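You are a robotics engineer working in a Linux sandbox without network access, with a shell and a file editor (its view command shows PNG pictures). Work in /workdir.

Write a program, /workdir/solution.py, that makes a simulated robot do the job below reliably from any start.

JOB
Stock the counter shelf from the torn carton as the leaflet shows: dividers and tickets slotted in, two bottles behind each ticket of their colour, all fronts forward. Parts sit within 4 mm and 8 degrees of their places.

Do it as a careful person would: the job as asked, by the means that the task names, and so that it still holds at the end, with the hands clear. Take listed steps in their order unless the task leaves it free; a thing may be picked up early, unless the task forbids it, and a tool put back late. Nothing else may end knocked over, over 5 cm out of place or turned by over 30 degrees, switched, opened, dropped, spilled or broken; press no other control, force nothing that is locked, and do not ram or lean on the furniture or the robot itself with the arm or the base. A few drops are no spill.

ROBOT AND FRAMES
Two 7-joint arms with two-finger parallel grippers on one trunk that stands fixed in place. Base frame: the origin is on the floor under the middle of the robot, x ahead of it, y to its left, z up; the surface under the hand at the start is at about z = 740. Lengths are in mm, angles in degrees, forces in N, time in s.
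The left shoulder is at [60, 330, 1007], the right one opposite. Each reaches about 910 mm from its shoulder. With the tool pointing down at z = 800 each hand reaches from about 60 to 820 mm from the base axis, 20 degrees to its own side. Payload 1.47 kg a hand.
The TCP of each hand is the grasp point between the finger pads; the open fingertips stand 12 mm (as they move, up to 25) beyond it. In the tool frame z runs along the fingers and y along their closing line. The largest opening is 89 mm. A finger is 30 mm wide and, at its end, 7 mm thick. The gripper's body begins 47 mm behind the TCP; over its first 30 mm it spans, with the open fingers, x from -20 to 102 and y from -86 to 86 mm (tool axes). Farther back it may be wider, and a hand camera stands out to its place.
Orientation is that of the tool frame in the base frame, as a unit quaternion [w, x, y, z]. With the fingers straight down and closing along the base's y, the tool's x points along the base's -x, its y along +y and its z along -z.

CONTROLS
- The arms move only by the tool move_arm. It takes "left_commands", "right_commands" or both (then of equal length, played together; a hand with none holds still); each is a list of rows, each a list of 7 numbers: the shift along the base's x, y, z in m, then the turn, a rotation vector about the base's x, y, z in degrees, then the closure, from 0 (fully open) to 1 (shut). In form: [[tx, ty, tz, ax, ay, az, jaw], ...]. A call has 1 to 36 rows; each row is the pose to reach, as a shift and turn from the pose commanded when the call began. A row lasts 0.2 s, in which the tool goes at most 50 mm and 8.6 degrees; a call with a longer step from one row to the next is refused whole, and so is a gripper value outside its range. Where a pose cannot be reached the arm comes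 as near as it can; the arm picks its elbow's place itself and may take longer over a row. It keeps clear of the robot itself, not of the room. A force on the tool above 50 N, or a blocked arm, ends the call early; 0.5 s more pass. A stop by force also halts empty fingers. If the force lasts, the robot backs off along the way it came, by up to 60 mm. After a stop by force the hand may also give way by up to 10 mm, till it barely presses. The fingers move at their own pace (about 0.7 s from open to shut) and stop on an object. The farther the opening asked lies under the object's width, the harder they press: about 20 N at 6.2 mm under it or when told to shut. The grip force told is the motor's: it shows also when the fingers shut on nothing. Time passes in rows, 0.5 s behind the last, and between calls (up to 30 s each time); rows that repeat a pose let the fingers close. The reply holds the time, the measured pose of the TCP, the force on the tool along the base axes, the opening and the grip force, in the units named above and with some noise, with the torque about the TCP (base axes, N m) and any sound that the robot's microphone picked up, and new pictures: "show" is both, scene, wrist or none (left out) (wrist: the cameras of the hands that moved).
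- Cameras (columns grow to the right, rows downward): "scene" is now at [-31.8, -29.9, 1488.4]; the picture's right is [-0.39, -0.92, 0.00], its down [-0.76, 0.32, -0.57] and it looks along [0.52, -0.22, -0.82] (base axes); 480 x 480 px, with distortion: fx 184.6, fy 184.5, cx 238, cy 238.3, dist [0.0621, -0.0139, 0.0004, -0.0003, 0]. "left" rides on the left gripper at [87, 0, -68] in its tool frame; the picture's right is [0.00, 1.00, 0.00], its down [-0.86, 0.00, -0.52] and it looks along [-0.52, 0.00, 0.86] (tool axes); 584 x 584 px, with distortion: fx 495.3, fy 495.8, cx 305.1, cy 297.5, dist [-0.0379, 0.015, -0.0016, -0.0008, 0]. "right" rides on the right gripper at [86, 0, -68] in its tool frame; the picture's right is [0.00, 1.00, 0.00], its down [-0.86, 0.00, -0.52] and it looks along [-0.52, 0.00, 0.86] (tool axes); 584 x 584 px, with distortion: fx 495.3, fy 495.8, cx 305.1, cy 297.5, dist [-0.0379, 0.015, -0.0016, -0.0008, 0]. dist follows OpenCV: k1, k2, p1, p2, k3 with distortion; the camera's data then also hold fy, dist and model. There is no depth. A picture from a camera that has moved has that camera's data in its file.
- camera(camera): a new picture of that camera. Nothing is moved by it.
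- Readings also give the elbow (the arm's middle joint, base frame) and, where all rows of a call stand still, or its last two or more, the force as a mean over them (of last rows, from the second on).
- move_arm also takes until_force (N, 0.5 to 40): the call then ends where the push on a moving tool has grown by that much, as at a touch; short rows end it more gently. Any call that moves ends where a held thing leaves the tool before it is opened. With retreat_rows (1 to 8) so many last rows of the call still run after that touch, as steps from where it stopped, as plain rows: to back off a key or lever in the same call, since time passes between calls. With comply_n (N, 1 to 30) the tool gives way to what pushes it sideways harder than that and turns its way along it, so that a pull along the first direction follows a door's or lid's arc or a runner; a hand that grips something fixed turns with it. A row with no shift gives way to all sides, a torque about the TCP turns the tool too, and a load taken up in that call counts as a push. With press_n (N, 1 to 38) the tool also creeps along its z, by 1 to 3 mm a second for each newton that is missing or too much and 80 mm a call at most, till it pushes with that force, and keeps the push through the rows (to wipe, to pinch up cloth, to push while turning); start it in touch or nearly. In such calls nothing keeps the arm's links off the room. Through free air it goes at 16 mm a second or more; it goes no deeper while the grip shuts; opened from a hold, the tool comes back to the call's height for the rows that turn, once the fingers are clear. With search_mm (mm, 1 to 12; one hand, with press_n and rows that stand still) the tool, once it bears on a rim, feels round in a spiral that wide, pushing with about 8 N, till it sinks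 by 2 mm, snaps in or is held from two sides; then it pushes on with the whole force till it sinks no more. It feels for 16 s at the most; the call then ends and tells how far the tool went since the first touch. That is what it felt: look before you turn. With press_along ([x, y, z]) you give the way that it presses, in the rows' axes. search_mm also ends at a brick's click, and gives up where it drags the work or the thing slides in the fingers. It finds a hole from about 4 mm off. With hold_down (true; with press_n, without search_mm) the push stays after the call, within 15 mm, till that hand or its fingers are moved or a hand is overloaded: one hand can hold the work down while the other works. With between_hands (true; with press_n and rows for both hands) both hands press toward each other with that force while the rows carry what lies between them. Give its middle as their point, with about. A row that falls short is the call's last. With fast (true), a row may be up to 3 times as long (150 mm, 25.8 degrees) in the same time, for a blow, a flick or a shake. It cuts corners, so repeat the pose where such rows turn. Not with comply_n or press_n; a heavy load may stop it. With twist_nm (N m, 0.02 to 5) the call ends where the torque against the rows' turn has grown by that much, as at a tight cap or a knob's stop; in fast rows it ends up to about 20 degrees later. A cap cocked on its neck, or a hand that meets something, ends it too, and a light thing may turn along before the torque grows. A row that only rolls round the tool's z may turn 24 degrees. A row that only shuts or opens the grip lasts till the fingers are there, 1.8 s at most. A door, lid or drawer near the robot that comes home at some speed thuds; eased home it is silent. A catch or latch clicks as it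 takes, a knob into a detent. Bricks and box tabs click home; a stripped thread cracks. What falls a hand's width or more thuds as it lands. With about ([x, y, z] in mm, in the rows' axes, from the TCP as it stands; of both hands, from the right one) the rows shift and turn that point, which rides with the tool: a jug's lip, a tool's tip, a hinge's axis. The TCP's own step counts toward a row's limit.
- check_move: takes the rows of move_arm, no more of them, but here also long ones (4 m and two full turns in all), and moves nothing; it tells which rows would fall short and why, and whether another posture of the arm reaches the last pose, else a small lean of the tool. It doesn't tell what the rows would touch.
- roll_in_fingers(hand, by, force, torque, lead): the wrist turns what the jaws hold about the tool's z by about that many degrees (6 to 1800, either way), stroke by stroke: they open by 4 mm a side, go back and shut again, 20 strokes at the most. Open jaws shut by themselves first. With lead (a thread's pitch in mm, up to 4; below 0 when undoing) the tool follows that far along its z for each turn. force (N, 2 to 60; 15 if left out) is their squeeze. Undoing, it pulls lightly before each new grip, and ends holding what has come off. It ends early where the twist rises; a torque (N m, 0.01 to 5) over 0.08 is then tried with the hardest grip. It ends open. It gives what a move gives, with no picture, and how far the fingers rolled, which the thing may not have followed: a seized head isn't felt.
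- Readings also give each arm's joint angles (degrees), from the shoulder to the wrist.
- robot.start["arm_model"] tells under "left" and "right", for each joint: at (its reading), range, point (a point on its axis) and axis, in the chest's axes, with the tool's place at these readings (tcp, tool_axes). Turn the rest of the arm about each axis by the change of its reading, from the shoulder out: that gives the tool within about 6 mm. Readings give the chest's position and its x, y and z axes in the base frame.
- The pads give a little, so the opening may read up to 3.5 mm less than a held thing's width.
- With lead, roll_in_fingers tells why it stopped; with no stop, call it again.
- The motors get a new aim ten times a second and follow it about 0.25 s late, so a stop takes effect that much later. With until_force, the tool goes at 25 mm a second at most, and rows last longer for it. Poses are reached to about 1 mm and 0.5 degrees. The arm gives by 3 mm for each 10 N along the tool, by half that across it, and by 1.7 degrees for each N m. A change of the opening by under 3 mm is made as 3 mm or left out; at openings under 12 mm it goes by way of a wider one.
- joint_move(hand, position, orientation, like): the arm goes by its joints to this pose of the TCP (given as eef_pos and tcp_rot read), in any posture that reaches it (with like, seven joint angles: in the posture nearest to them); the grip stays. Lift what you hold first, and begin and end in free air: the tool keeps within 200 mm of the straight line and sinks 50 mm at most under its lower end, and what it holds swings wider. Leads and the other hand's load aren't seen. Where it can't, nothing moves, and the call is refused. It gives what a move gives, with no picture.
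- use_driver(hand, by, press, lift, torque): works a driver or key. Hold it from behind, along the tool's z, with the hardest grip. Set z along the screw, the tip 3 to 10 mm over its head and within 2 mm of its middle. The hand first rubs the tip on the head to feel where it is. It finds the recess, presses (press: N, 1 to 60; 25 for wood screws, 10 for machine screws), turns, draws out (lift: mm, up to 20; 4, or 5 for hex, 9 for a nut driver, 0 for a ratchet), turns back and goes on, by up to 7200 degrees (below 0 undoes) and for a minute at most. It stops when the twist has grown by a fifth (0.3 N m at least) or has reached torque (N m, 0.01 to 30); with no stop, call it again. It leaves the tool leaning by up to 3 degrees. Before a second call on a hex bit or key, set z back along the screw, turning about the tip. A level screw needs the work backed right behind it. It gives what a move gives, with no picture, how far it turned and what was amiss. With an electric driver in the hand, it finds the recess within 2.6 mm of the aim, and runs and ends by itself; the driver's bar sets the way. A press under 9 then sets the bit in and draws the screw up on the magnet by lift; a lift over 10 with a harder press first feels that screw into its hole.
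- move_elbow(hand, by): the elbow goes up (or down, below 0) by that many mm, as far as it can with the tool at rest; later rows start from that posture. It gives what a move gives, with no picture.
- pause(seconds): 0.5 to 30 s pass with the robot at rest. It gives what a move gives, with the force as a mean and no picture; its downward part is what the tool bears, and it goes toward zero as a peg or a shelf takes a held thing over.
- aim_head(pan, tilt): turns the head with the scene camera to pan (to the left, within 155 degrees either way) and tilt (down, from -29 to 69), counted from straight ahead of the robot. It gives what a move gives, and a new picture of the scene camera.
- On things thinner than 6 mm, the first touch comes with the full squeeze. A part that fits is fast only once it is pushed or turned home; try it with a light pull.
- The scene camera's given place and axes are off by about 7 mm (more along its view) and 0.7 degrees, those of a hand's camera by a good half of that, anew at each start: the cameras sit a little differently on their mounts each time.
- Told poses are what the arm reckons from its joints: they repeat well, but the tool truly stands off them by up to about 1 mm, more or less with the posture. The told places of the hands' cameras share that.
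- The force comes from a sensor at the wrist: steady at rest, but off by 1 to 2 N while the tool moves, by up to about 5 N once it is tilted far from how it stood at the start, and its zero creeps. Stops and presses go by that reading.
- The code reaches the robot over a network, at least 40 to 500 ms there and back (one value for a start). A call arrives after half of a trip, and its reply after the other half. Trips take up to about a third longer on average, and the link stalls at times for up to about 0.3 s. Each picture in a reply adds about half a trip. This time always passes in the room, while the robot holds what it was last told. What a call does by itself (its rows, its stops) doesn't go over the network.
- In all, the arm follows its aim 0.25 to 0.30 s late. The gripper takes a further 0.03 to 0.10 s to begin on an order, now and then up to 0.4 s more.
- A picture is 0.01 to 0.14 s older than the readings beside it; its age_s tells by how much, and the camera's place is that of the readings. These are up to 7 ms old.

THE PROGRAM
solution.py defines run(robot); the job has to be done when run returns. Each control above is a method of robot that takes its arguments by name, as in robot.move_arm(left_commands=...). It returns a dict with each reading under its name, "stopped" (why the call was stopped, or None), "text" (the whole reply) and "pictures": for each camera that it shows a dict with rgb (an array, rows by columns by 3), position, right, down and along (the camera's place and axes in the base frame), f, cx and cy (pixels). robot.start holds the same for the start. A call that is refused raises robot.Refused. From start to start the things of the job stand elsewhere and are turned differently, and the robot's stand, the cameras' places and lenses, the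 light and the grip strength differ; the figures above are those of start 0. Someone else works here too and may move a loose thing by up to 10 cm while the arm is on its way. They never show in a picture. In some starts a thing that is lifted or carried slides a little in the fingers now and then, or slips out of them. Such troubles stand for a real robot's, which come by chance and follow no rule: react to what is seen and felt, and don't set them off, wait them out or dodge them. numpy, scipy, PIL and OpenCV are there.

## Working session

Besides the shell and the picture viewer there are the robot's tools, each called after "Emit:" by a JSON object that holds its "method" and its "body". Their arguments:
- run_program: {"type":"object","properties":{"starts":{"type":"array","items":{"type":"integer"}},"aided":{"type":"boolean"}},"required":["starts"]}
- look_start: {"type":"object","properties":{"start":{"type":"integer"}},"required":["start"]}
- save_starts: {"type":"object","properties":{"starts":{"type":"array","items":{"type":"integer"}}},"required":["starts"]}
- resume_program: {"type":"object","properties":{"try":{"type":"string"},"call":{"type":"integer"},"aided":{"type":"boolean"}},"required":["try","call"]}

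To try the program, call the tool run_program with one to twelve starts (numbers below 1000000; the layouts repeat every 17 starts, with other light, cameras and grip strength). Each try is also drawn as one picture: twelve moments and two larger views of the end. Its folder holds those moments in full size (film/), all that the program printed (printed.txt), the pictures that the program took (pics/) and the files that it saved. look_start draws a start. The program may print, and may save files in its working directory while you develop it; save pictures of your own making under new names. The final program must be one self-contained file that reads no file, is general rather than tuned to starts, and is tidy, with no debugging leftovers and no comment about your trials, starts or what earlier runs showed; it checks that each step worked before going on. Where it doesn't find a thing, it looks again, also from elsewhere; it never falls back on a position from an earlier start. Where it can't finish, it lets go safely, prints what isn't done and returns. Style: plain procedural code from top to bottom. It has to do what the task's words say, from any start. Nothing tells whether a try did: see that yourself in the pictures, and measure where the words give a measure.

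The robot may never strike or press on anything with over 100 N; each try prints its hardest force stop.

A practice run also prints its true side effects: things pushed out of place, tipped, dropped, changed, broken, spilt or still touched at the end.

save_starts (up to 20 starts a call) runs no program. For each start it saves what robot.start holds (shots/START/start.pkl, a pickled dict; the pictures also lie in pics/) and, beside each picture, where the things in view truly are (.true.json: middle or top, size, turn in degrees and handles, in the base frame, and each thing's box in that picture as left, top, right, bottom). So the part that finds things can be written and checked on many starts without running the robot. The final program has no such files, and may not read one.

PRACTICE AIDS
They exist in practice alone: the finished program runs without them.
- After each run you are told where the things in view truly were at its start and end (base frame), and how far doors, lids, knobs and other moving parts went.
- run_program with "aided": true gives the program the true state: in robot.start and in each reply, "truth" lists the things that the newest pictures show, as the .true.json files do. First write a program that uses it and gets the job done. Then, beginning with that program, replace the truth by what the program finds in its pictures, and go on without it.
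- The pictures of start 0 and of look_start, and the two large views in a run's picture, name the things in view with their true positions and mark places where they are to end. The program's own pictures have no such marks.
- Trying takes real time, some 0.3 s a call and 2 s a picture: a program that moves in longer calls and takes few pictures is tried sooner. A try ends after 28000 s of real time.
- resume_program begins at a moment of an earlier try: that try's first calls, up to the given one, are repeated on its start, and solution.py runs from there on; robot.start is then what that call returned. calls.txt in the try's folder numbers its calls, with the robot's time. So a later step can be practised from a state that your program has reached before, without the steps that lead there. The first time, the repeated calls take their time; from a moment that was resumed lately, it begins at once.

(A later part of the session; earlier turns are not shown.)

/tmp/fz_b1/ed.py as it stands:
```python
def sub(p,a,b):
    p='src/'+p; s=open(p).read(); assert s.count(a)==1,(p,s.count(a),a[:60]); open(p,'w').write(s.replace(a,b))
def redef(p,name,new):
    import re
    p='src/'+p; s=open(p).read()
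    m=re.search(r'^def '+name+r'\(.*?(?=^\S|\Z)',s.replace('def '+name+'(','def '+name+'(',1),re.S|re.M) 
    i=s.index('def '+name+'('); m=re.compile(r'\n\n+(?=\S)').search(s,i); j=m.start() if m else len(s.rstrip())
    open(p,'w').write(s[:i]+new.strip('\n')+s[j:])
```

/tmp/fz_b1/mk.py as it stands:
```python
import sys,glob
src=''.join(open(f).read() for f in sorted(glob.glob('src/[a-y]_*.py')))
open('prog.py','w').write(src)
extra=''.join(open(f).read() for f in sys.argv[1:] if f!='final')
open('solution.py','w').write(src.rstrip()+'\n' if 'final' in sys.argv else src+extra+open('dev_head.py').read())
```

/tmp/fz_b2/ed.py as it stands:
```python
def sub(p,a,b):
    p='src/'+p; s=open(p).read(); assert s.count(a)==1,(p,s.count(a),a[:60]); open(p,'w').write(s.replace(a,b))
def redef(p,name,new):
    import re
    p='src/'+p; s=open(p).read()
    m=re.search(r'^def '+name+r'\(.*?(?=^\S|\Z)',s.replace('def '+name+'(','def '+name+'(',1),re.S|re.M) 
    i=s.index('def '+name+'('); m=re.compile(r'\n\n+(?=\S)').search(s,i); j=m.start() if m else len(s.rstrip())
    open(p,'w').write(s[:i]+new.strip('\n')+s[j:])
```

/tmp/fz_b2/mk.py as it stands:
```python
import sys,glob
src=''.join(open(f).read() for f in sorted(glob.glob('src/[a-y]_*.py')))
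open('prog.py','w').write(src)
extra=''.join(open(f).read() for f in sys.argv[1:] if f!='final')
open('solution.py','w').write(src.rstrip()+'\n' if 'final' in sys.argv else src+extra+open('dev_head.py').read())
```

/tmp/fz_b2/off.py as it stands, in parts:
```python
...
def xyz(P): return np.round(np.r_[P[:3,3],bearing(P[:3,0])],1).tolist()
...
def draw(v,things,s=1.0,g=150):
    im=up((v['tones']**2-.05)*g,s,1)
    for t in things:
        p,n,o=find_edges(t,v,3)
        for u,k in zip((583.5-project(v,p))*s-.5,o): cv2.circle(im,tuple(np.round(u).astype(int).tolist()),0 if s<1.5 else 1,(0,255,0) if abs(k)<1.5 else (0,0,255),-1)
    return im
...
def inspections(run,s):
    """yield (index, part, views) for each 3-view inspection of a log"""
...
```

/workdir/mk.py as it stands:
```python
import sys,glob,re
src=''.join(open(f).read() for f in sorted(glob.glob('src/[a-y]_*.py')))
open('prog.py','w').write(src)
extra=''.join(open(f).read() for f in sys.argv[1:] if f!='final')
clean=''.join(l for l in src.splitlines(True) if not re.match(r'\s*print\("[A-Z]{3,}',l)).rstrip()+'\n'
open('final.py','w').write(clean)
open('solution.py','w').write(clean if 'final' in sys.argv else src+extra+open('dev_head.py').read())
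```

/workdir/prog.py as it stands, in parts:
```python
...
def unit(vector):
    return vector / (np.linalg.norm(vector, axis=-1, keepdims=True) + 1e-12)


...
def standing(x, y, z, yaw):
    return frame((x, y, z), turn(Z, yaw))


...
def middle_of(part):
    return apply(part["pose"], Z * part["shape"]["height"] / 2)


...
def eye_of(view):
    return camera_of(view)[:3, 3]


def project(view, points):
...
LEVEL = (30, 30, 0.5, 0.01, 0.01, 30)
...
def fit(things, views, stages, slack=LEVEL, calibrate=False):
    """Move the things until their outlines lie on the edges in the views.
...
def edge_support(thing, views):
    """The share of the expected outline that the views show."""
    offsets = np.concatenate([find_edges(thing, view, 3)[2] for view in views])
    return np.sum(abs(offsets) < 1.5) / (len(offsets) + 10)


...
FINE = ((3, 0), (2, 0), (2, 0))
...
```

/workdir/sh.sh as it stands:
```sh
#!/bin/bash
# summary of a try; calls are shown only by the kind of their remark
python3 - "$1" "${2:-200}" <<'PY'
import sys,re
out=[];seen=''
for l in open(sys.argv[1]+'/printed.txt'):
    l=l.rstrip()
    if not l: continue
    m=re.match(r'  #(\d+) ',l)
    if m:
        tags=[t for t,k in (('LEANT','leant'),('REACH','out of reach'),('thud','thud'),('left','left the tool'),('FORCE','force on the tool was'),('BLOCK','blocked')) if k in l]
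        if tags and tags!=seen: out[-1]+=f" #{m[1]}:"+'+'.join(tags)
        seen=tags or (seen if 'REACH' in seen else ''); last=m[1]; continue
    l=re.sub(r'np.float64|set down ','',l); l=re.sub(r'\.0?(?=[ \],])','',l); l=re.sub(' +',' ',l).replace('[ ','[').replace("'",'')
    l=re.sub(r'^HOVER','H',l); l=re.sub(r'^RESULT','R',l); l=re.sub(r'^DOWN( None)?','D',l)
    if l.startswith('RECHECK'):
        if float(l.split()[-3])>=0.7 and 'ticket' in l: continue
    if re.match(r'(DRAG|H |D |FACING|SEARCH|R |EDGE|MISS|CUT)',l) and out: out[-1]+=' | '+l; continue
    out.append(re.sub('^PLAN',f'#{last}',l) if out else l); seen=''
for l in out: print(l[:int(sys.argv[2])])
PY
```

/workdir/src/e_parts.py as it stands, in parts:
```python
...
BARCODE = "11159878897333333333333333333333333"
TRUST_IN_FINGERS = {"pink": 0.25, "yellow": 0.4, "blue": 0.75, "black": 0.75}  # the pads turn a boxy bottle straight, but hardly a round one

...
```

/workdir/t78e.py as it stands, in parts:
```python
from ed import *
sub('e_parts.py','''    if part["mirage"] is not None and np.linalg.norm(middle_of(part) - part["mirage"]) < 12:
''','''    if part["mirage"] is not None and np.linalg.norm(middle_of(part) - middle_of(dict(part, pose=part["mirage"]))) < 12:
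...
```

Emit:
{"method": "run_program", "body": {"starts": [156,157,158,159,160,161]}}

```text
start 156: the program ran to its end; ended at 1708 s after 584 calls; force stops 0; side effects: none; picture: runs/038_start156/film.png
truly, at the start (base frame, mm): shelf divider middle [585.0, 150.0, 777.0], turned -90.0 degrees; shelf divider middle [585.0, 108.0, 777.0], turned -90.0 degrees; shelf divider middle [585.0, 66.0, 777.0], turned -90.0 degrees; shelf ticket middle [560.0, -22.0, 769.0], turned -90.0 degrees; travel shampoo middle [558.0, -586.0, 812.0], turned -175.0 degrees; travel shampoo middle [574.0, -661.0, 812.0], turned -46.0 degrees; shelf ticket middle [660.0, -22.0, 769.0], turned -90.0 degrees; travel shampoo middle [821.0, -508.0, 807.0], turned -74.0 degrees; travel shampoo middle [735.0, -220.0, 807.0], turned -45.0 degrees; shelf ticket middle [510.0, -22.0, 769.0], turned -90.0 degrees; travel shampoo middle [383.0, -657.0, 807.0], turned 174.0 degrees; travel shampoo middle [705.0, -398.0, 807.0], turned -82.0 degrees; shelf ticket middle [610.0, -22.0, 769.0], turned -90.0 degrees; travel shampoo middle [676.0, -647.0, 812.0], turned 79.0 degrees; travel shampoo middle [415.0, -547.0, 807.0], turned 176.0 degrees
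truly, at the end (base frame, mm): shelf divider middle [565.0, -319.0, 799.0], turned -90.0 degrees; shelf divider middle [565.0, -249.0, 799.0], turned -90.0 degrees; shelf divider middle [565.0, -179.0, 799.0], turned -90.0 degrees; shelf ticket middle [489.0, -145.0, 781.0], turned -90.0 degrees; travel shampoo middle [588.0, -144.0, 837.0], turned -89.0 degrees; travel shampoo middle [543.0, -145.0, 837.0], turned -90.0 degrees; shelf ticket middle [489.0, -214.0, 781.0], turned -90.0 degrees; travel shampoo middle [542.0, -216.0, 837.0], turned -91.0 degrees; travel shampoo middle [588.0, -216.0, 837.0], turned -89.0 degrees; shelf ticket middle [489.0, -284.0, 781.0], turned -90.0 degrees; travel shampoo middle [543.0, -285.0, 837.0], turned -90.0 degrees; travel shampoo middle [587.0, -284.0, 837.0], turned -91.0 degrees; shelf ticket middle [489.0, -355.0, 781.0], turned -90.0 degrees; travel shampoo middle [542.0, -354.0, 837.0], turned -89.0 degrees; travel shampoo middle [588.0, -353.0, 837.0], turned -91.0 degrees; torn carton middle [601.0, -574.0, 782.0], turned -90.0 degrees

start 157: the program ran to its end; ended at 2053 s after 723 calls; force stops 0; side effects: none; picture: runs/038_start157/film.png
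truly, at the start (base frame, mm): shelf divider middle [585.0, 200.0, 777.0], turned -90.0 degrees; shelf divider middle [585.0, 158.0, 777.0], turned -90.0 degrees; shelf divider middle [585.0, 116.0, 777.0], turned -90.0 degrees; shelf ticket middle [560.0, 28.0, 769.0], turned -90.0 degrees; travel shampoo middle [411.0, -323.0, 807.0], turned 106.0 degrees; travel shampoo middle [579.0, -476.0, 812.0], turned 91.0 degrees; shelf ticket middle [660.0, 28.0, 769.0], turned -90.0 degrees; travel shampoo middle [523.0, -550.0, 812.0], turned 71.0 degrees; travel shampoo middle [699.0, -212.0, 807.0], turned 85.0 degrees; shelf ticket middle [510.0, 28.0, 769.0], turned -90.0 degrees; travel shampoo middle [883.0, -465.0, 807.0], turned 66.0 degrees; travel shampoo middle [537.0, -740.0, 807.0], turned 11.0 degrees; shelf ticket middle [610.0, 28.0, 769.0], turned -90.0 degrees; travel shampoo middle [320.0, -242.0, 807.0], turned 174.0 degrees; travel shampoo middle [398.0, -167.0, 807.0], turned 70.0 degrees
truly, at the end (base frame, mm): shelf divider middle [566.0, -270.0, 799.0], turned -90.0 degrees; shelf divider middle [566.0, -200.0, 799.0], turned -90.0 degrees; shelf divider middle [565.0, -130.0, 799.0], turned -90.0 degrees; shelf ticket middle [489.0, -95.0, 781.0], turned -90.0 degrees; travel shampoo middle [543.0, -95.0, 837.0], turned -90.0 degrees; travel shampoo middle [587.0, -95.0, 837.0], turned -92.0 degrees; shelf ticket middle [489.0, -164.0, 781.0], turned -90.0 degrees; travel shampoo middle [543.0, -165.0, 837.0], turned -94.0 degrees; travel shampoo middle [586.0, -166.0, 837.0], turned -91.0 degrees; shelf ticket middle [489.0, -235.0, 781.0], turned -90.0 degrees; travel shampoo middle [587.0, -236.0, 837.0], turned -91.0 degrees;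 travel shampoo middle [542.0, -235.0, 837.0], turned -90.0 degrees; shelf ticket middle [489.0, -305.0, 781.0], turned -90.0 degrees; travel shampoo middle [587.0, -304.0, 837.0], turned -89.0 degrees; travel shampoo middle [542.0, -305.0, 837.0], turned -89.0 degrees; torn carton middle [601.0, -524.0, 782.0], turned -90.0 degrees

start 158: the program ran to its end; ended at 1547 s after 545 calls; force stops 0; side effects: none; picture: runs/038_start158/film.png
truly, at the start (base frame, mm): shelf divider middle [585.0, 150.0, 777.0], turned -90.0 degrees; shelf divider middle [585.0, 108.0, 777.0], turned -90.0 degrees; shelf divider middle [585.0, 66.0, 777.0], turned -90.0 degrees; shelf ticket middle [560.0, -22.0, 769.0], turned -90.0 degrees; travel shampoo middle [714.0, -248.0, 807.0], turned 11.0 degrees; travel shampoo middle [323.0, -622.0, 807.0], turned 172.0 degrees; shelf ticket middle [660.0, -22.0, 769.0], turned -90.0 degrees; travel shampoo middle [543.0, -509.0, 812.0], turned 162.0 degrees; travel shampoo middle [383.0, -330.0, 807.0], turned 179.0 degrees; shelf ticket middle [510.0, -22.0, 769.0], turned -90.0 degrees; travel shampoo middle [594.0, -790.0, 807.0], turned -132.0 degrees; travel shampoo middle [689.0, -606.0, 812.0], turned -35.0 degrees; shelf ticket middle [610.0, -22.0, 769.0], turned -90.0 degrees; travel shampoo middle [411.0, -519.0, 807.0], turned -47.0 degrees; travel shampoo middle [405.0, -446.0, 807.0], turned -174.0 degrees
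truly, at the end (base frame, mm): shelf divider middle [565.0, -320.0, 799.0], turned -90.0 degrees; shelf divider middle [565.0, -250.0, 799.0], turned -90.0 degrees; shelf divider middle [565.0, -180.0, 799.0], turned -90.0 degrees; shelf ticket middle [489.0, -145.0, 781.0], turned -90.0 degrees; travel shampoo middle [589.0, -144.0, 837.0], turned -89.0 degrees; travel shampoo middle [542.0, -144.0, 837.0], turned -90.0 degrees; shelf ticket middle [489.0, -215.0, 781.0], turned -90.0 degrees; travel shampoo middle [542.0, -215.0, 837.0], turned -93.0 degrees; travel shampoo middle [589.0, -216.0, 837.0], turned -90.0 degrees; shelf ticket middle [489.0, -284.0, 781.0], turned -90.0 degrees; travel shampoo middle [543.0, -284.0, 837.0], turned -91.0 degrees; travel shampoo middle [589.0, -285.0, 837.0], turned -90.0 degrees; shelf ticket middle [489.0, -355.0, 781.0], turned -90.0 degrees; travel shampoo middle [543.0, -354.0, 837.0], turned -90.0 degrees; travel shampoo middle [588.0, -354.0, 837.0], turned -91.0 degrees; torn carton middle [601.0, -574.0, 782.0], turned -90.0 degrees

start 159: the program ran to its end; ended at 1509 s after 497 calls; force stops 0; side effects: none; picture: runs/038_start159/film.png
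truly, at the start (base frame, mm): shelf divider middle [585.0, 150.0, 777.0], turned -90.0 degrees; shelf divider middle [585.0, 108.0, 777.0], turned -90.0 degrees; shelf divider middle [585.0, 66.0, 777.0], turned -90.0 degrees; shelf ticket middle [560.0, -22.0, 769.0], turned -90.0 degrees; travel shampoo middle [412.0, -519.0, 807.0], turned 144.0 degrees; travel shampoo middle [643.0, -684.0, 812.0], turned 20.0 degrees; shelf ticket middle [660.0, -22.0, 769.0], turned -90.0 degrees; travel shampoo middle [536.0, -632.0, 812.0], turned 175.0 degrees; travel shampoo middle [684.0, -205.0, 807.0], turned 1.0 degrees; shelf ticket middle [510.0, -22.0, 769.0], turned -90.0 degrees; travel shampoo middle [487.0, -417.0, 807.0], turned 133.0 degrees; travel shampoo middle [696.0, -493.0, 812.0], turned -38.0 degrees; shelf ticket middle [610.0, -22.0, 769.0], turned -90.0 degrees; travel shampoo middle [415.0, -395.0, 807.0], turned -86.0 degrees; travel shampoo middle [700.0, -365.0, 807.0], turned -77.0 degrees
truly, at the end (base frame, mm): shelf divider middle [565.0, -320.0, 799.0], turned -90.0 degrees; shelf divider middle [566.0, -250.0, 799.0], turned -90.0 degrees; shelf divider middle [565.0, -180.0, 799.0], turned -90.0 degrees; shelf ticket middle [489.0, -145.0, 781.0], turned -90.0 degrees; travel shampoo middle [588.0, -145.0, 837.0], turned -91.0 degrees; travel shampoo middle [543.0, -145.0, 837.0], turned -91.0 degrees; shelf ticket middle [489.0, -214.0, 781.0], turned -90.0 degrees; travel shampoo middle [543.0, -216.0, 837.0], turned -94.0 degrees; travel shampoo middle [589.0, -214.0, 837.0], turned -91.0 degrees; shelf ticket middle [489.0, -285.0, 781.0], turned -91.0 degrees; travel shampoo middle [589.0, -286.0, 837.0], turned -90.0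 degrees; travel shampoo middle [543.0, -285.0, 837.0], turned -90.0 degrees; shelf ticket middle [490.0, -355.0, 781.0], turned -90.0 degrees; travel shampoo middle [544.0, -355.0, 837.0], turned -92.0 degrees; travel shampoo middle [589.0, -355.0, 837.0], turned -91.0 degrees; torn carton middle [609.0, -581.0, 782.0], turned -90.0 degrees

start 160: the program ran to its end; ended at 1993 s after 697 calls; force stops 0; side effects: none; picture: runs/038_start160/film.png
truly, at the start (base frame, mm): shelf divider middle [635.0, 250.0, 777.0], turned -90.0 degrees; shelf divider middle [635.0, 208.0, 777.0], turned -90.0 degrees; shelf divider middle [635.0, 166.0, 777.0], turned -90.0 degrees; shelf ticket middle [610.0, 78.0, 769.0], turned -90.0 degrees; travel shampoo middle [847.0, -424.0, 807.0], turned -81.0 degrees; travel shampoo middle [620.0, -544.0, 812.0], turned -117.0 degrees; shelf ticket middle [710.0, 78.0, 769.0], turned -90.0 degrees; travel shampoo middle [730.0, -420.0, 812.0], turned 50.0 degrees; travel shampoo middle [802.0, -24.0, 807.0], turned -90.0 degrees; shelf ticket middle [560.0, 78.0, 769.0], turned -90.0 degrees; travel shampoo middle [427.0, -205.0, 807.0], turned 99.0 degrees; travel shampoo middle [508.0, -219.0, 807.0], turned -116.0 degrees; shelf ticket middle [660.0, 78.0, 769.0], turned -90.0 degrees; travel shampoo middle [714.0, -551.0, 812.0], turned 175.0 degrees; travel shampoo middle [729.0, -136.0, 807.0], turned 155.0 degrees
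truly, at the end (base frame, mm): shelf divider middle [616.0, -220.0, 799.0], turned -90.0 degrees; shelf divider middle [615.0, -150.0, 799.0], turned -90.0 degrees; shelf divider middle [615.0, -80.0, 799.0], turned -90.0 degrees; shelf ticket middle [539.0, -45.0, 781.0], turned -90.0 degrees; travel shampoo middle [637.0, -46.0, 837.0], turned -89.0 degrees; travel shampoo middle [592.0, -44.0, 837.0], turned -90.0 degrees; shelf ticket middle [539.0, -114.0, 781.0], turned -90.0 degrees; travel shampoo middle [636.0, -115.0, 837.0], turned -84.0 degrees; travel shampoo middle [593.0, -114.0, 837.0], turned -89.0 degrees; shelf ticket middle [539.0, -185.0, 781.0], turned -90.0 degrees; travel shampoo middle [637.0, -185.0, 837.0], turned -90.0 degrees; travel shampoo middle [593.0, -185.0, 837.0], turned -90.0 degrees; shelf ticket middle [539.0, -255.0, 781.0], turned -90.0 degrees; travel shampoo middle [593.0, -255.0, 837.0], turned -90.0 degrees; travel shampoo middle [637.0, -255.0, 837.0], turned -90.0 degrees; torn carton middle [650.0, -494.0, 782.0], turned -90.0 degrees

start 161: the program ran to its end; ended at 1472 s after 497 calls; force stops 0; side effects: none; picture: runs/038_start161/film.png
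truly, at the start (base frame, mm): shelf divider middle [635.0, 150.0, 777.0], turned -90.0 degrees; shelf divider middle [635.0, 108.0, 777.0], turned -90.0 degrees; shelf divider middle [635.0, 66.0, 777.0], turned -90.0 degrees; shelf ticket middle [610.0, -22.0, 769.0], turned -90.0 degrees; travel shampoo middle [505.0, -276.0, 807.0], turned 32.0 degrees; travel shampoo middle [733.0, -649.0, 812.0], turned -150.0 degrees; shelf ticket middle [710.0, -22.0, 769.0], turned -90.0 degrees; travel shampoo middle [676.0, -499.0, 812.0], turned -23.0 degrees; travel shampoo middle [836.0, -529.0, 807.0], turned -145.0 degrees; shelf ticket middle [560.0, -22.0, 769.0], turned -90.0 degrees; travel shampoo middle [492.0, -394.0, 807.0], turned -92.0 degrees; travel shampoo middle [568.0, -650.0, 812.0], turned -77.0 degrees; shelf ticket middle [660.0, -22.0, 769.0], turned -90.0 degrees; travel shampoo middle [610.0, -778.0, 807.0], turned -128.0 degrees; travel shampoo middle [568.0, -533.0, 812.0], turned -160.0 degrees
truly, at the end (base frame, mm): shelf divider middle [616.0, -320.0, 799.0], turned -90.0 degrees; shelf divider middle [615.0, -250.0, 799.0], turned -90.0 degrees; shelf divider middle [615.0, -180.0, 799.0], turned -90.0 degrees; shelf ticket middle [539.0, -145.0, 781.0], turned -90.0 degrees; travel shampoo middle [639.0, -145.0, 837.0], turned -89.0 degrees; travel shampoo middle [592.0, -145.0, 837.0], turned -89.0 degrees; shelf ticket middle [539.0, -215.0, 781.0], turned -90.0 degrees; travel shampoo middle [639.0, -215.0, 837.0], turned -91.0 degrees; travel shampoo middle [592.0, -215.0, 837.0], turned -90.0 degrees; shelf ticket middle [539.0, -285.0, 781.0], turned -90.0 degrees; travel shampoo middle [639.0, -285.0, 837.0], turned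 -89.0 degrees; travel shampoo middle [593.0, -285.0, 837.0], turned -90.0 degrees; shelf ticket middle [540.0, -355.0, 781.0], turned -90.0 degrees; travel shampoo middle [593.0, -355.0, 837.0], turned -90.0 degrees; travel shampoo middle [639.0, -356.0, 837.0], turned -89.0 degrees; torn carton middle [651.0, -574.0, 782.0], turned -90.0 degrees
```

```bash
cd /workdir && for s in 156 157 158 159 161; do echo == $s; ./sh.sh runs/038_start$s 150 | grep -E "lost|STOCK|NOPLAN|MISS|DRAG|put back|RECHECK|Not done|FORCE|BLOCK|CPU"; done; echo == 160; ./sh.sh runs/038_start160 170 | grep -E "yellow|lost|STOCK|NOPLAN|MISS|DRAG|put back|RECHECK|Not done|FORCE|BLOCK|CPU"
```

```text
== 156
#87 divider None True 0 [0 -0 43] lean 0 0 24 24 [565 -249 770] | H 0.93 #93:thud+left | R lost
STOCK [(divider, None, ([470, 13, 765], 52))]
#245 ticket black True 0 [0 0 46] lean 1 0 24 24 [489 -354 760] | H 0.78 #251:left | R lost
STOCK [(ticket, black, ([609, -23, 774], 14))]
CPU 135
== 157
#129 ticket pink True 0 [0 0 46] lean 0 0 24 24 [488 -94 760] | H 0.87 #135:thud+left | R lost
STOCK [(ticket, pink, ([415, 35, 741], 90))]
#428 bottle black True 0 [0 0 100] lean 0 0 51 51 [587 -304 769] | H 0.72 #434:thud+left | R lost
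STOCK [(ticket, black, None), (bottle, black, ([453, -293, 807], 0))]
STOCK [(ticket, black, ([489, -303, 771], 6))]
CPU 180
== 158
#259 bottle yellow True 0.3 [-1 0 99] lean 5 5 51 51 [589 -214 770] | H 0.59 #265:left | R lost
STOCK [(bottle, yellow, ([384, -330, 806], 0))]
RECHECK bottle black 0.81 2.7 1.3
CPU 112
== 159
#109 divider None True 0.4 [-1 0 43] lean 5 5 24 24 [566 -321 770] | H 0.84 #115:left | R lost
STOCK [(divider, None, ([585, 149, 777], 0))]
CPU 88
== 161
CPU 92
== 160
#163 ticket yellow False 17.4 [6 0 44] lean 30 30 24 24 [609 78 748] | H 0.81 | D touch 0.8 | R True [205.8 0.5]
#177 ticket yellow True 0 [0 -0 46] lean 1 0 24 24 [538 -115 760] | H 0.81 | D 0.1 | R True [0.8 0.6]
#297 bottle yellow False 41.6 [0 -5 97] lean 25 25 66 66 [440 -440 740] | H 0.67 | D touch -0.7 | R True [380.1 88.2]
#320 bottle yellow True 2.6 [0 0 108] lean 0 0 51 51 [637 -115 770] | H 0.7 | D touch 0.4 | R True [1.3 2.4]
#360 bottle black True 0.3 [1 0 99] lean 5 5 51 51 [637 -255 770] | H 0.65 #366:left | R lost
STOCK [(bottle, black, ([731, -136, 807], 0))]
#413 bottle black True 0.3 [1 0 99] lean 5 5 51 51 [637 -255 770] | H 0.53 #419:thud+left | R lost
STOCK [(bottle, black, ([775, -108, 754], 89))]
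#480 bottle black False 56.1 [0 15 81] lean 40 50 73 73 [400 -200 740] | H 0.76 #486:thud+left | R lost
STOCK [(bottle, black, ([373, -267, 755], 90))]
#595 bottle yellow True 22.6 [0 0 123] lean 0 0 50 44 [581 -115 770] | H 0.54 | D touch -1.2 | R True [10.9 0 ]
#611 bottle yellow True 33 [0 0 150] lean 0 0 45 34 [592 -115 770] | H 0.66 | R True [0.4 1 ]
CPU 172
```

```bash
cd /workdir && cat > t80.py <<'EOF'
from off import *
import sys
run,s=38,160
ims=[]
for i,p,V in inspections(run,s):
    if p['kind']=='bottle' and p['colour']=='yellow' and abs(middle_of(p)[0]-637)<6:
        print(i,xyz(p['pose']))
        P0=p['pose']
        for yaw in (-96,-93,-90,-87,-84,-81):
            p['pose']=standing(*P0[:3,3],yaw); fit([p],V,FINE,LEVEL); print(yaw,xyz(p['pose']),round(edge_support(p,V),3),[round(edge_support(p,[v]),2) for v in V])
        for v in V: print(np.round(unit(eye_of(v)-middle_of(p)),2))
        p['pose']=P0
        row=[]
        for v in V:
            im=draw(v,[p],2.0); u=np.round((583-project(v,middle_of(p)))*2).astype(int); im=cv2.copyMakeBorder(im,*[300]*4,cv2.BORDER_CONSTANT); u+=300
            row.append(im[u[1]-240:u[1]+240,u[0]-200:u[0]+200])
        ims.append(np.hstack(row))
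cv2.imwrite('v/a.png',np.vstack(ims))
EOF
python3 t80.py
```

```text
331 [635.4, -115.6, 769.7, -87.7]
-96 [635.5, -115.7, 769.7, -86.0] 0.888 [np.float64(0.8), np.float64(0.89), np.float64(0.88)]
-93 [635.5, -115.7, 769.7, -86.0] 0.886 [np.float64(0.8), np.float64(0.89), np.float64(0.88)]
-90 [635.5, -115.7, 769.7, -85.9] 0.886 [np.float64(0.8), np.float64(0.89), np.float64(0.87)]
-87 [635.5, -115.7, 769.7, -86.0] 0.884 [np.float64(0.8), np.float64(0.89), np.float64(0.87)]
-84 [635.5, -115.7, 769.7, -85.9] 0.884 [np.float64(0.8), np.float64(0.89), np.float64(0.87)]
-81 [635.5, -115.7, 769.7, -85.8] 0.886 [np.float64(0.79), np.float64(0.89), np.float64(0.88)]
[ 0.49 -0.27  0.83]
[-0.53  0.55  0.65]
[-0.86  0.01  0.51]
```

View /workdir/v/a.png

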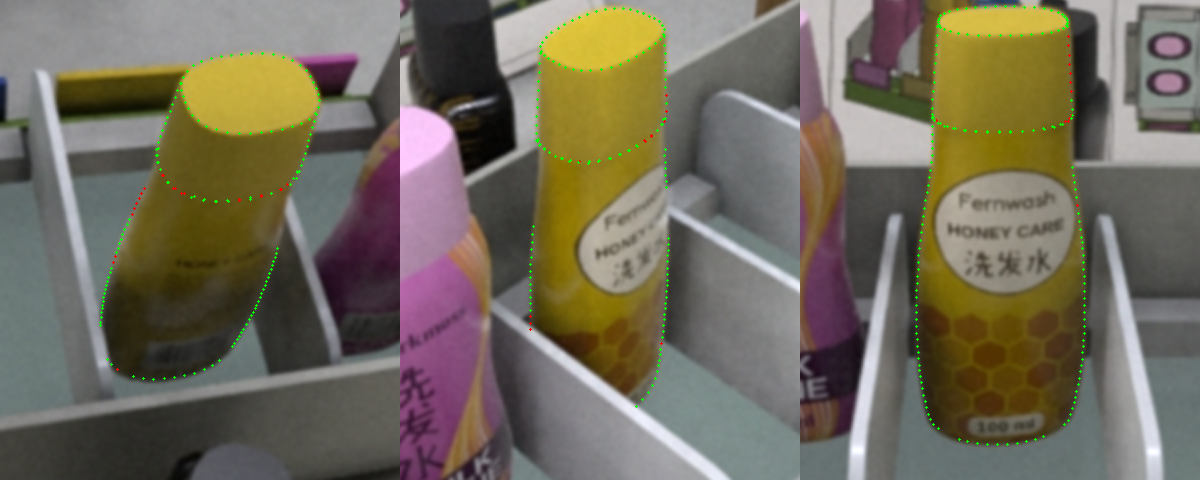

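```bash
cd /workdir && python3 - <<'EOF'
from ed import *
sub('e_parts.py','{"pink": 0.25, "yellow": 0.4, "blue": 0.75, "black": 0.75}','{"pink": 0.2, "yellow": 0.2, "blue": 0.75, "black": 0.75}')
EOF
python3 mk.py
```

```text
(no output)
```

Emit:
{"method": "run_program", "body": {"starts": [162,163,164,165,166,167]}}

```text
start 162: the program ran to its end; ended at 1371 s after 464 calls; force stops 0; side effects: none; picture: runs/039_start162/film.png
truly, at the start (base frame, mm): shelf divider middle [635.0, 150.0, 777.0], turned -90.0 degrees; shelf divider middle [635.0, 108.0, 777.0], turned -90.0 degrees; shelf divider middle [635.0, 66.0, 777.0], turned -90.0 degrees; shelf ticket middle [610.0, -22.0, 769.0], turned -90.0 degrees; travel shampoo middle [566.0, -779.0, 807.0], turned -114.0 degrees; travel shampoo middle [667.0, -675.0, 812.0], turned -61.0 degrees; shelf ticket middle [710.0, -22.0, 769.0], turned -90.0 degrees; travel shampoo middle [746.0, -274.0, 807.0], turned 30.0 degrees; travel shampoo middle [519.0, -405.0, 807.0], turned 144.0 degrees; shelf ticket middle [560.0, -22.0, 769.0], turned -90.0 degrees; travel shampoo middle [788.0, -512.0, 807.0], turned 109.0 degrees; travel shampoo middle [889.0, -594.0, 807.0], turned -160.0 degrees; shelf ticket middle [660.0, -22.0, 769.0], turned -90.0 degrees; travel shampoo middle [711.0, -506.0, 812.0], turned -92.0 degrees; travel shampoo middle [418.0, -526.0, 807.0], turned -112.0 degrees
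truly, at the end (base frame, mm): shelf divider middle [615.0, -320.0, 799.0], turned -90.0 degrees; shelf divider middle [615.0, -250.0, 799.0], turned -90.0 degrees; shelf divider middle [615.0, -180.0, 799.0], turned -90.0 degrees; shelf ticket middle [538.0, -145.0, 782.0], turned -90.0 degrees; travel shampoo middle [592.0, -145.0, 837.0], turned -90.0 degrees; travel shampoo middle [638.0, -145.0, 837.0], turned -90.0 degrees; shelf ticket middle [539.0, -215.0, 781.0], turned -90.0 degrees; travel shampoo middle [637.0, -216.0, 837.0], turned -89.0 degrees; travel shampoo middle [593.0, -216.0, 837.0], turned -90.0 degrees; shelf ticket middle [539.0, -285.0, 781.0], turned -91.0 degrees; travel shampoo middle [638.0, -286.0, 837.0], turned -89.0 degrees; travel shampoo middle [593.0, -285.0, 837.0], turned -91.0 degrees; shelf ticket middle [539.0, -355.0, 781.0], turned -90.0 degrees; travel shampoo middle [638.0, -355.0, 837.0], turned -91.0 degrees; travel shampoo middle [593.0, -356.0, 837.0], turned -90.0 degrees; torn carton middle [650.0, -574.0, 782.0], turned -90.0 degrees

start 163: the program ran to its end; ended at 1565 s after 498 calls; force stops 0; side effects: none; picture: runs/039_start163/film.png
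truly, at the start (base frame, mm): shelf divider middle [635.0, 100.0, 777.0], turned -90.0 degrees; shelf divider middle [635.0, 58.0, 777.0], turned -90.0 degrees; shelf divider middle [635.0, 16.0, 777.0], turned -90.0 degrees; shelf ticket middle [610.0, -72.0, 769.0], turned -90.0 degrees; travel shampoo middle [751.0, -333.0, 807.0], turned -89.0 degrees; travel shampoo middle [511.0, -481.0, 807.0], turned -42.0 degrees; shelf ticket middle [710.0, -72.0, 769.0], turned -90.0 degrees; travel shampoo middle [694.0, -628.0, 812.0], turned -131.0 degrees; travel shampoo middle [548.0, -817.0, 807.0], turned 11.0 degrees; shelf ticket middle [560.0, -72.0, 769.0], turned -90.0 degrees; travel shampoo middle [792.0, -554.0, 807.0], turned -80.0 degrees; travel shampoo middle [433.0, -623.0, 807.0], turned 76.0 degrees; shelf ticket middle [660.0, -72.0, 769.0], turned -90.0 degrees; travel shampoo middle [619.0, -554.0, 812.0], turned -21.0 degrees; travel shampoo middle [890.0, -599.0, 807.0], turned -29.0 degrees
truly, at the end (base frame, mm): shelf divider middle [615.0, -370.0, 799.0], turned -90.0 degrees; shelf divider middle [616.0, -300.0, 799.0], turned -90.0 degrees; shelf divider middle [616.0, -230.0, 799.0], turned -90.0 degrees; shelf ticket middle [539.0, -195.0, 781.0], turned -90.0 degrees; travel shampoo middle [638.0, -194.0, 837.0], turned -89.0 degrees; travel shampoo middle [593.0, -195.0, 837.0], turned -90.0 degrees; shelf ticket middle [539.0, -265.0, 781.0], turned -90.0 degrees; travel shampoo middle [638.0, -264.0, 837.0], turned -91.0 degrees; travel shampoo middle [594.0, -265.0, 837.0], turned -93.0 degrees; shelf ticket middle [539.0, -335.0, 781.0], turned -90.0 degrees; travel shampoo middle [593.0, -335.0, 837.0], turned -91.0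 degrees; travel shampoo middle [637.0, -336.0, 837.0], turned -87.0 degrees; shelf ticket middle [538.0, -405.0, 782.0], turned -90.0 degrees; travel shampoo middle [638.0, -406.0, 837.0], turned -91.0 degrees; travel shampoo middle [592.0, -404.0, 837.0], turned -91.0 degrees

start 164: the program ran to its end; ended at 2741 s after 942 calls; force stops 0; side effects: none; picture: runs/039_start164/film.png
truly, at the start (base frame, mm): shelf divider middle [585.0, 150.0, 777.0], turned -90.0 degrees; shelf divider middle [585.0, 108.0, 777.0], turned -90.0 degrees; shelf divider middle [585.0, 66.0, 777.0], turned -90.0 degrees; shelf ticket middle [560.0, -22.0, 769.0], turned -90.0 degrees; travel shampoo middle [341.0, -268.0, 807.0], turned 6.0 degrees; travel shampoo middle [805.0, -474.0, 807.0], turned 2.0 degrees; shelf ticket middle [660.0, -22.0, 769.0], turned -90.0 degrees; travel shampoo middle [303.0, -568.0, 807.0], turned -20.0 degrees; travel shampoo middle [395.0, -526.0, 807.0], turned 178.0 degrees; shelf ticket middle [510.0, -22.0, 769.0], turned -90.0 degrees; travel shampoo middle [681.0, -647.0, 812.0], turned 4.0 degrees; travel shampoo middle [674.0, -482.0, 812.0], turned -56.0 degrees; shelf ticket middle [610.0, -22.0, 769.0], turned -90.0 degrees; travel shampoo middle [700.0, -414.0, 807.0], turned 15.0 degrees; travel shampoo middle [429.0, -194.0, 807.0], turned -134.0 degrees
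truly, at the end (base frame, mm): shelf divider middle [564.0, -320.0, 799.0], turned -90.0 degrees; shelf divider middle [566.0, -250.0, 799.0], turned -90.0 degrees; shelf divider middle [565.0, -179.0, 799.0], turned -90.0 degrees; shelf ticket middle [489.0, -144.0, 781.0], turned -90.0 degrees; travel shampoo middle [341.0, -268.0, 807.0], turned 6.0 degrees; travel shampoo middle [805.0, -474.0, 807.0], turned 2.0 degrees; shelf ticket middle [489.0, -214.0, 781.0], turned -90.0 degrees; travel shampoo middle [303.0, -568.0, 807.0], turned -20.0 degrees; travel shampoo middle [395.0, -526.0, 807.0], turned 178.0 degrees; shelf ticket middle [489.0, -284.0, 781.0], turned -90.0 degrees; shelf ticket middle [552.0, 66.0, 769.0], turned -180.0 degrees; travel shampoo middle [700.0, -414.0, 807.0], turned 15.0 degrees; travel shampoo middle [339.0, -662.0, 807.0], turned 180.0 degrees; shelf leaflet middle [865.0, -149.0, 873.0], turned -80.0 degrees

start 165: the program ran to its end; ended at 1354 s after 479 calls; force stops 0; side effects: none; picture: runs/039_start165/film.png
truly, at the start (base frame, mm): shelf divider middle [585.0, 150.0, 777.0], turned -90.0 degrees; shelf divider middle [585.0, 108.0, 777.0], turned -90.0 degrees; shelf divider middle [585.0, 66.0, 777.0], turned -90.0 degrees; shelf ticket middle [560.0, -22.0, 769.0], turned -90.0 degrees; travel shampoo middle [750.0, -560.0, 807.0], turned 172.0 degrees; travel shampoo middle [382.0, -310.0, 807.0], turned 89.0 degrees; shelf ticket middle [660.0, -22.0, 769.0], turned -90.0 degrees; travel shampoo middle [716.0, -372.0, 807.0], turned -21.0 degrees; travel shampoo middle [527.0, -489.0, 812.0], turned -20.0 degrees; shelf ticket middle [510.0, -22.0, 769.0], turned -90.0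 degrees; travel shampoo middle [508.0, -783.0, 807.0], turned -131.0 degrees; travel shampoo middle [776.0, -484.0, 807.0], turned -135.0 degrees; shelf ticket middle [610.0, -22.0, 769.0], turned -90.0 degrees; travel shampoo middle [661.0, -655.0, 812.0], turned -161.0 degrees; travel shampoo middle [695.0, -204.0, 807.0], turned 69.0 degrees
truly, at the end (base frame, mm): shelf divider middle [565.0, -320.0, 799.0], turned -90.0 degrees; shelf divider middle [565.0, -250.0, 799.0], turned -90.0 degrees; shelf divider middle [565.0, -179.0, 799.0], turned -90.0 degrees; shelf ticket middle [490.0, -144.0, 782.0], turned -90.0 degrees; travel shampoo middle [542.0, -144.0, 837.0], turned -89.0 degrees; travel shampoo middle [589.0, -144.0, 837.0], turned -90.0 degrees; shelf ticket middle [489.0, -215.0, 781.0], turned -90.0 degrees; travel shampoo middle [587.0, -215.0, 837.0], turned -91.0 degrees; travel shampoo middle [542.0, -216.0, 837.0], turned -90.0 degrees; shelf ticket middle [490.0, -284.0, 781.0], turned -90.0 degrees; travel shampoo middle [544.0, -285.0, 837.0], turned -91.0 degrees; travel shampoo middle [588.0, -285.0, 837.0], turned -90.0 degrees; shelf ticket middle [489.0, -354.0, 781.0], turned -90.0 degrees; travel shampoo middle [544.0, -355.0, 837.0], turned -89.0 degrees; travel shampoo middle [588.0, -354.0, 837.0], turned -89.0 degrees; torn carton middle [601.0, -574.0, 782.0], turned -90.0 degrees

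start 166: the program ran to its end; ended at 1315 s after 436 calls; force stops 0; side effects: none; picture: runs/039_start166/film.png
truly, at the start (base frame, mm): shelf divider middle [585.0, 200.0, 777.0], turned -90.0 degrees; shelf divider middle [585.0, 158.0, 777.0], turned -90.0 degrees; shelf divider middle [585.0, 116.0, 777.0], turned -90.0 degrees; shelf ticket middle [560.0, 28.0, 769.0], turned -90.0 degrees; travel shampoo middle [314.0, -384.0, 807.0], turned 7.0 degrees; travel shampoo middle [712.0, -482.0, 812.0], turned -32.0 degrees; shelf ticket middle [660.0, 28.0, 769.0], turned -90.0 degrees; travel shampoo middle [626.0, -597.0, 812.0], turned -166.0 degrees; travel shampoo middle [583.0, -435.0, 812.0], turned 134.0 degrees; shelf ticket middle [510.0, 28.0, 769.0], turned -90.0 degrees; travel shampoo middle [540.0, -586.0, 812.0], turned 172.0 degrees; travel shampoo middle [709.0, -583.0, 812.0], turned 15.0 degrees; shelf ticket middle [610.0, 28.0, 769.0], turned -90.0 degrees; travel shampoo middle [704.0, -307.0, 807.0], turned -42.0 degrees; travel shampoo middle [319.0, -561.0, 807.0], turned 85.0 degrees
truly, at the end (base frame, mm): shelf divider middle [565.0, -270.0, 799.0], turned -90.0 degrees; shelf divider middle [565.0, -200.0, 799.0], turned -90.0 degrees; shelf divider middle [565.0, -130.0, 799.0], turned -90.0 degrees; shelf ticket middle [489.0, -94.0, 781.0], turned -90.0 degrees; travel shampoo middle [588.0, -96.0, 837.0], turned -91.0 degrees; travel shampoo middle [542.0, -95.0, 837.0], turned -91.0 degrees; shelf ticket middle [489.0, -164.0, 781.0], turned -90.0 degrees; travel shampoo middle [542.0, -166.0, 837.0], turned -88.0 degrees; travel shampoo middle [589.0, -166.0, 837.0], turned -90.0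 degrees; shelf ticket middle [489.0, -235.0, 781.0], turned -90.0 degrees; travel shampoo middle [588.0, -235.0, 837.0], turned -90.0 degrees; travel shampoo middle [543.0, -235.0, 837.0], turned -92.0 degrees; shelf ticket middle [489.0, -305.0, 781.0], turned -90.0 degrees; travel shampoo middle [588.0, -305.0, 837.0], turned -90.0 degrees; travel shampoo middle [543.0, -306.0, 837.0], turned -91.0 degrees; torn carton middle [630.0, -520.0, 782.0], turned -90.0 degrees

start 167: the program ran to its end; ended at 2488 s after 838 calls; force stops 1, the hardest at 50 N; side effects: none; picture: runs/039_start167/film.png
truly, at the start (base frame, mm): shelf divider middle [585.0, 150.0, 777.0], turned -90.0 degrees; shelf divider middle [585.0, 108.0, 777.0], turned -90.0 degrees; shelf divider middle [585.0, 66.0, 777.0], turned -90.0 degrees; shelf ticket middle [560.0, -22.0, 769.0], turned -90.0 degrees; travel shampoo middle [739.0, -309.0, 807.0], turned -47.0 degrees; travel shampoo middle [635.0, -675.0, 812.0], turned 156.0 degrees; shelf ticket middle [660.0, -22.0, 769.0], turned -90.0 degrees; travel shampoo middle [679.0, -393.0, 807.0], turned 31.0 degrees; travel shampoo middle [453.0, -377.0, 807.0], turned 63.0 degrees; shelf ticket middle [510.0, -22.0, 769.0], turned -90.0 degrees; travel shampoo middle [342.0, -443.0, 807.0], turned -136.0 degrees; travel shampoo middle [522.0, -646.0, 812.0], turned -103.0 degrees; shelf ticket middle [610.0, -22.0, 769.0], turned -90.0 degrees; travel shampoo middle [429.0, -691.0, 807.0], turned -173.0 degrees
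truly, at the end (base frame, mm): shelf divider middle [566.0, -320.0, 799.0], turned -90.0 degrees; shelf divider middle [565.0, -250.0, 799.0], turned -90.0 degrees; shelf divider middle [565.0, -180.0, 799.0], turned -90.0 degrees; shelf ticket middle [489.0, -146.0, 781.0], turned -90.0 degrees; travel shampoo middle [587.0, -145.0, 837.0], turned -85.0 degrees; travel shampoo middle [542.0, -144.0, 837.0], turned -90.0 degrees; shelf ticket middle [489.0, -214.0, 781.0], turned -90.0 degrees; travel shampoo middle [587.0, -216.0, 837.0], turned -88.0 degrees; travel shampoo middle [542.0, -215.0, 837.0], turned -87.0 degrees; shelf ticket middle [489.0, -285.0, 781.0], turned -90.0 degrees; travel shampoo middle [588.0, -283.0, 837.0], turned -89.0 degrees; travel shampoo middle [544.0, -285.0, 837.0], turned -89.0 degrees; shelf ticket middle [489.0, -354.0, 781.0], turned -90.0 degrees; travel shampoo middle [587.0, -355.0, 837.0], turned -90.0 degrees; travel shampoo middle [542.0, -354.0, 837.0], turned -89.0 degrees; torn carton middle [601.0, -574.0, 782.0], turned -90.0 degrees
```

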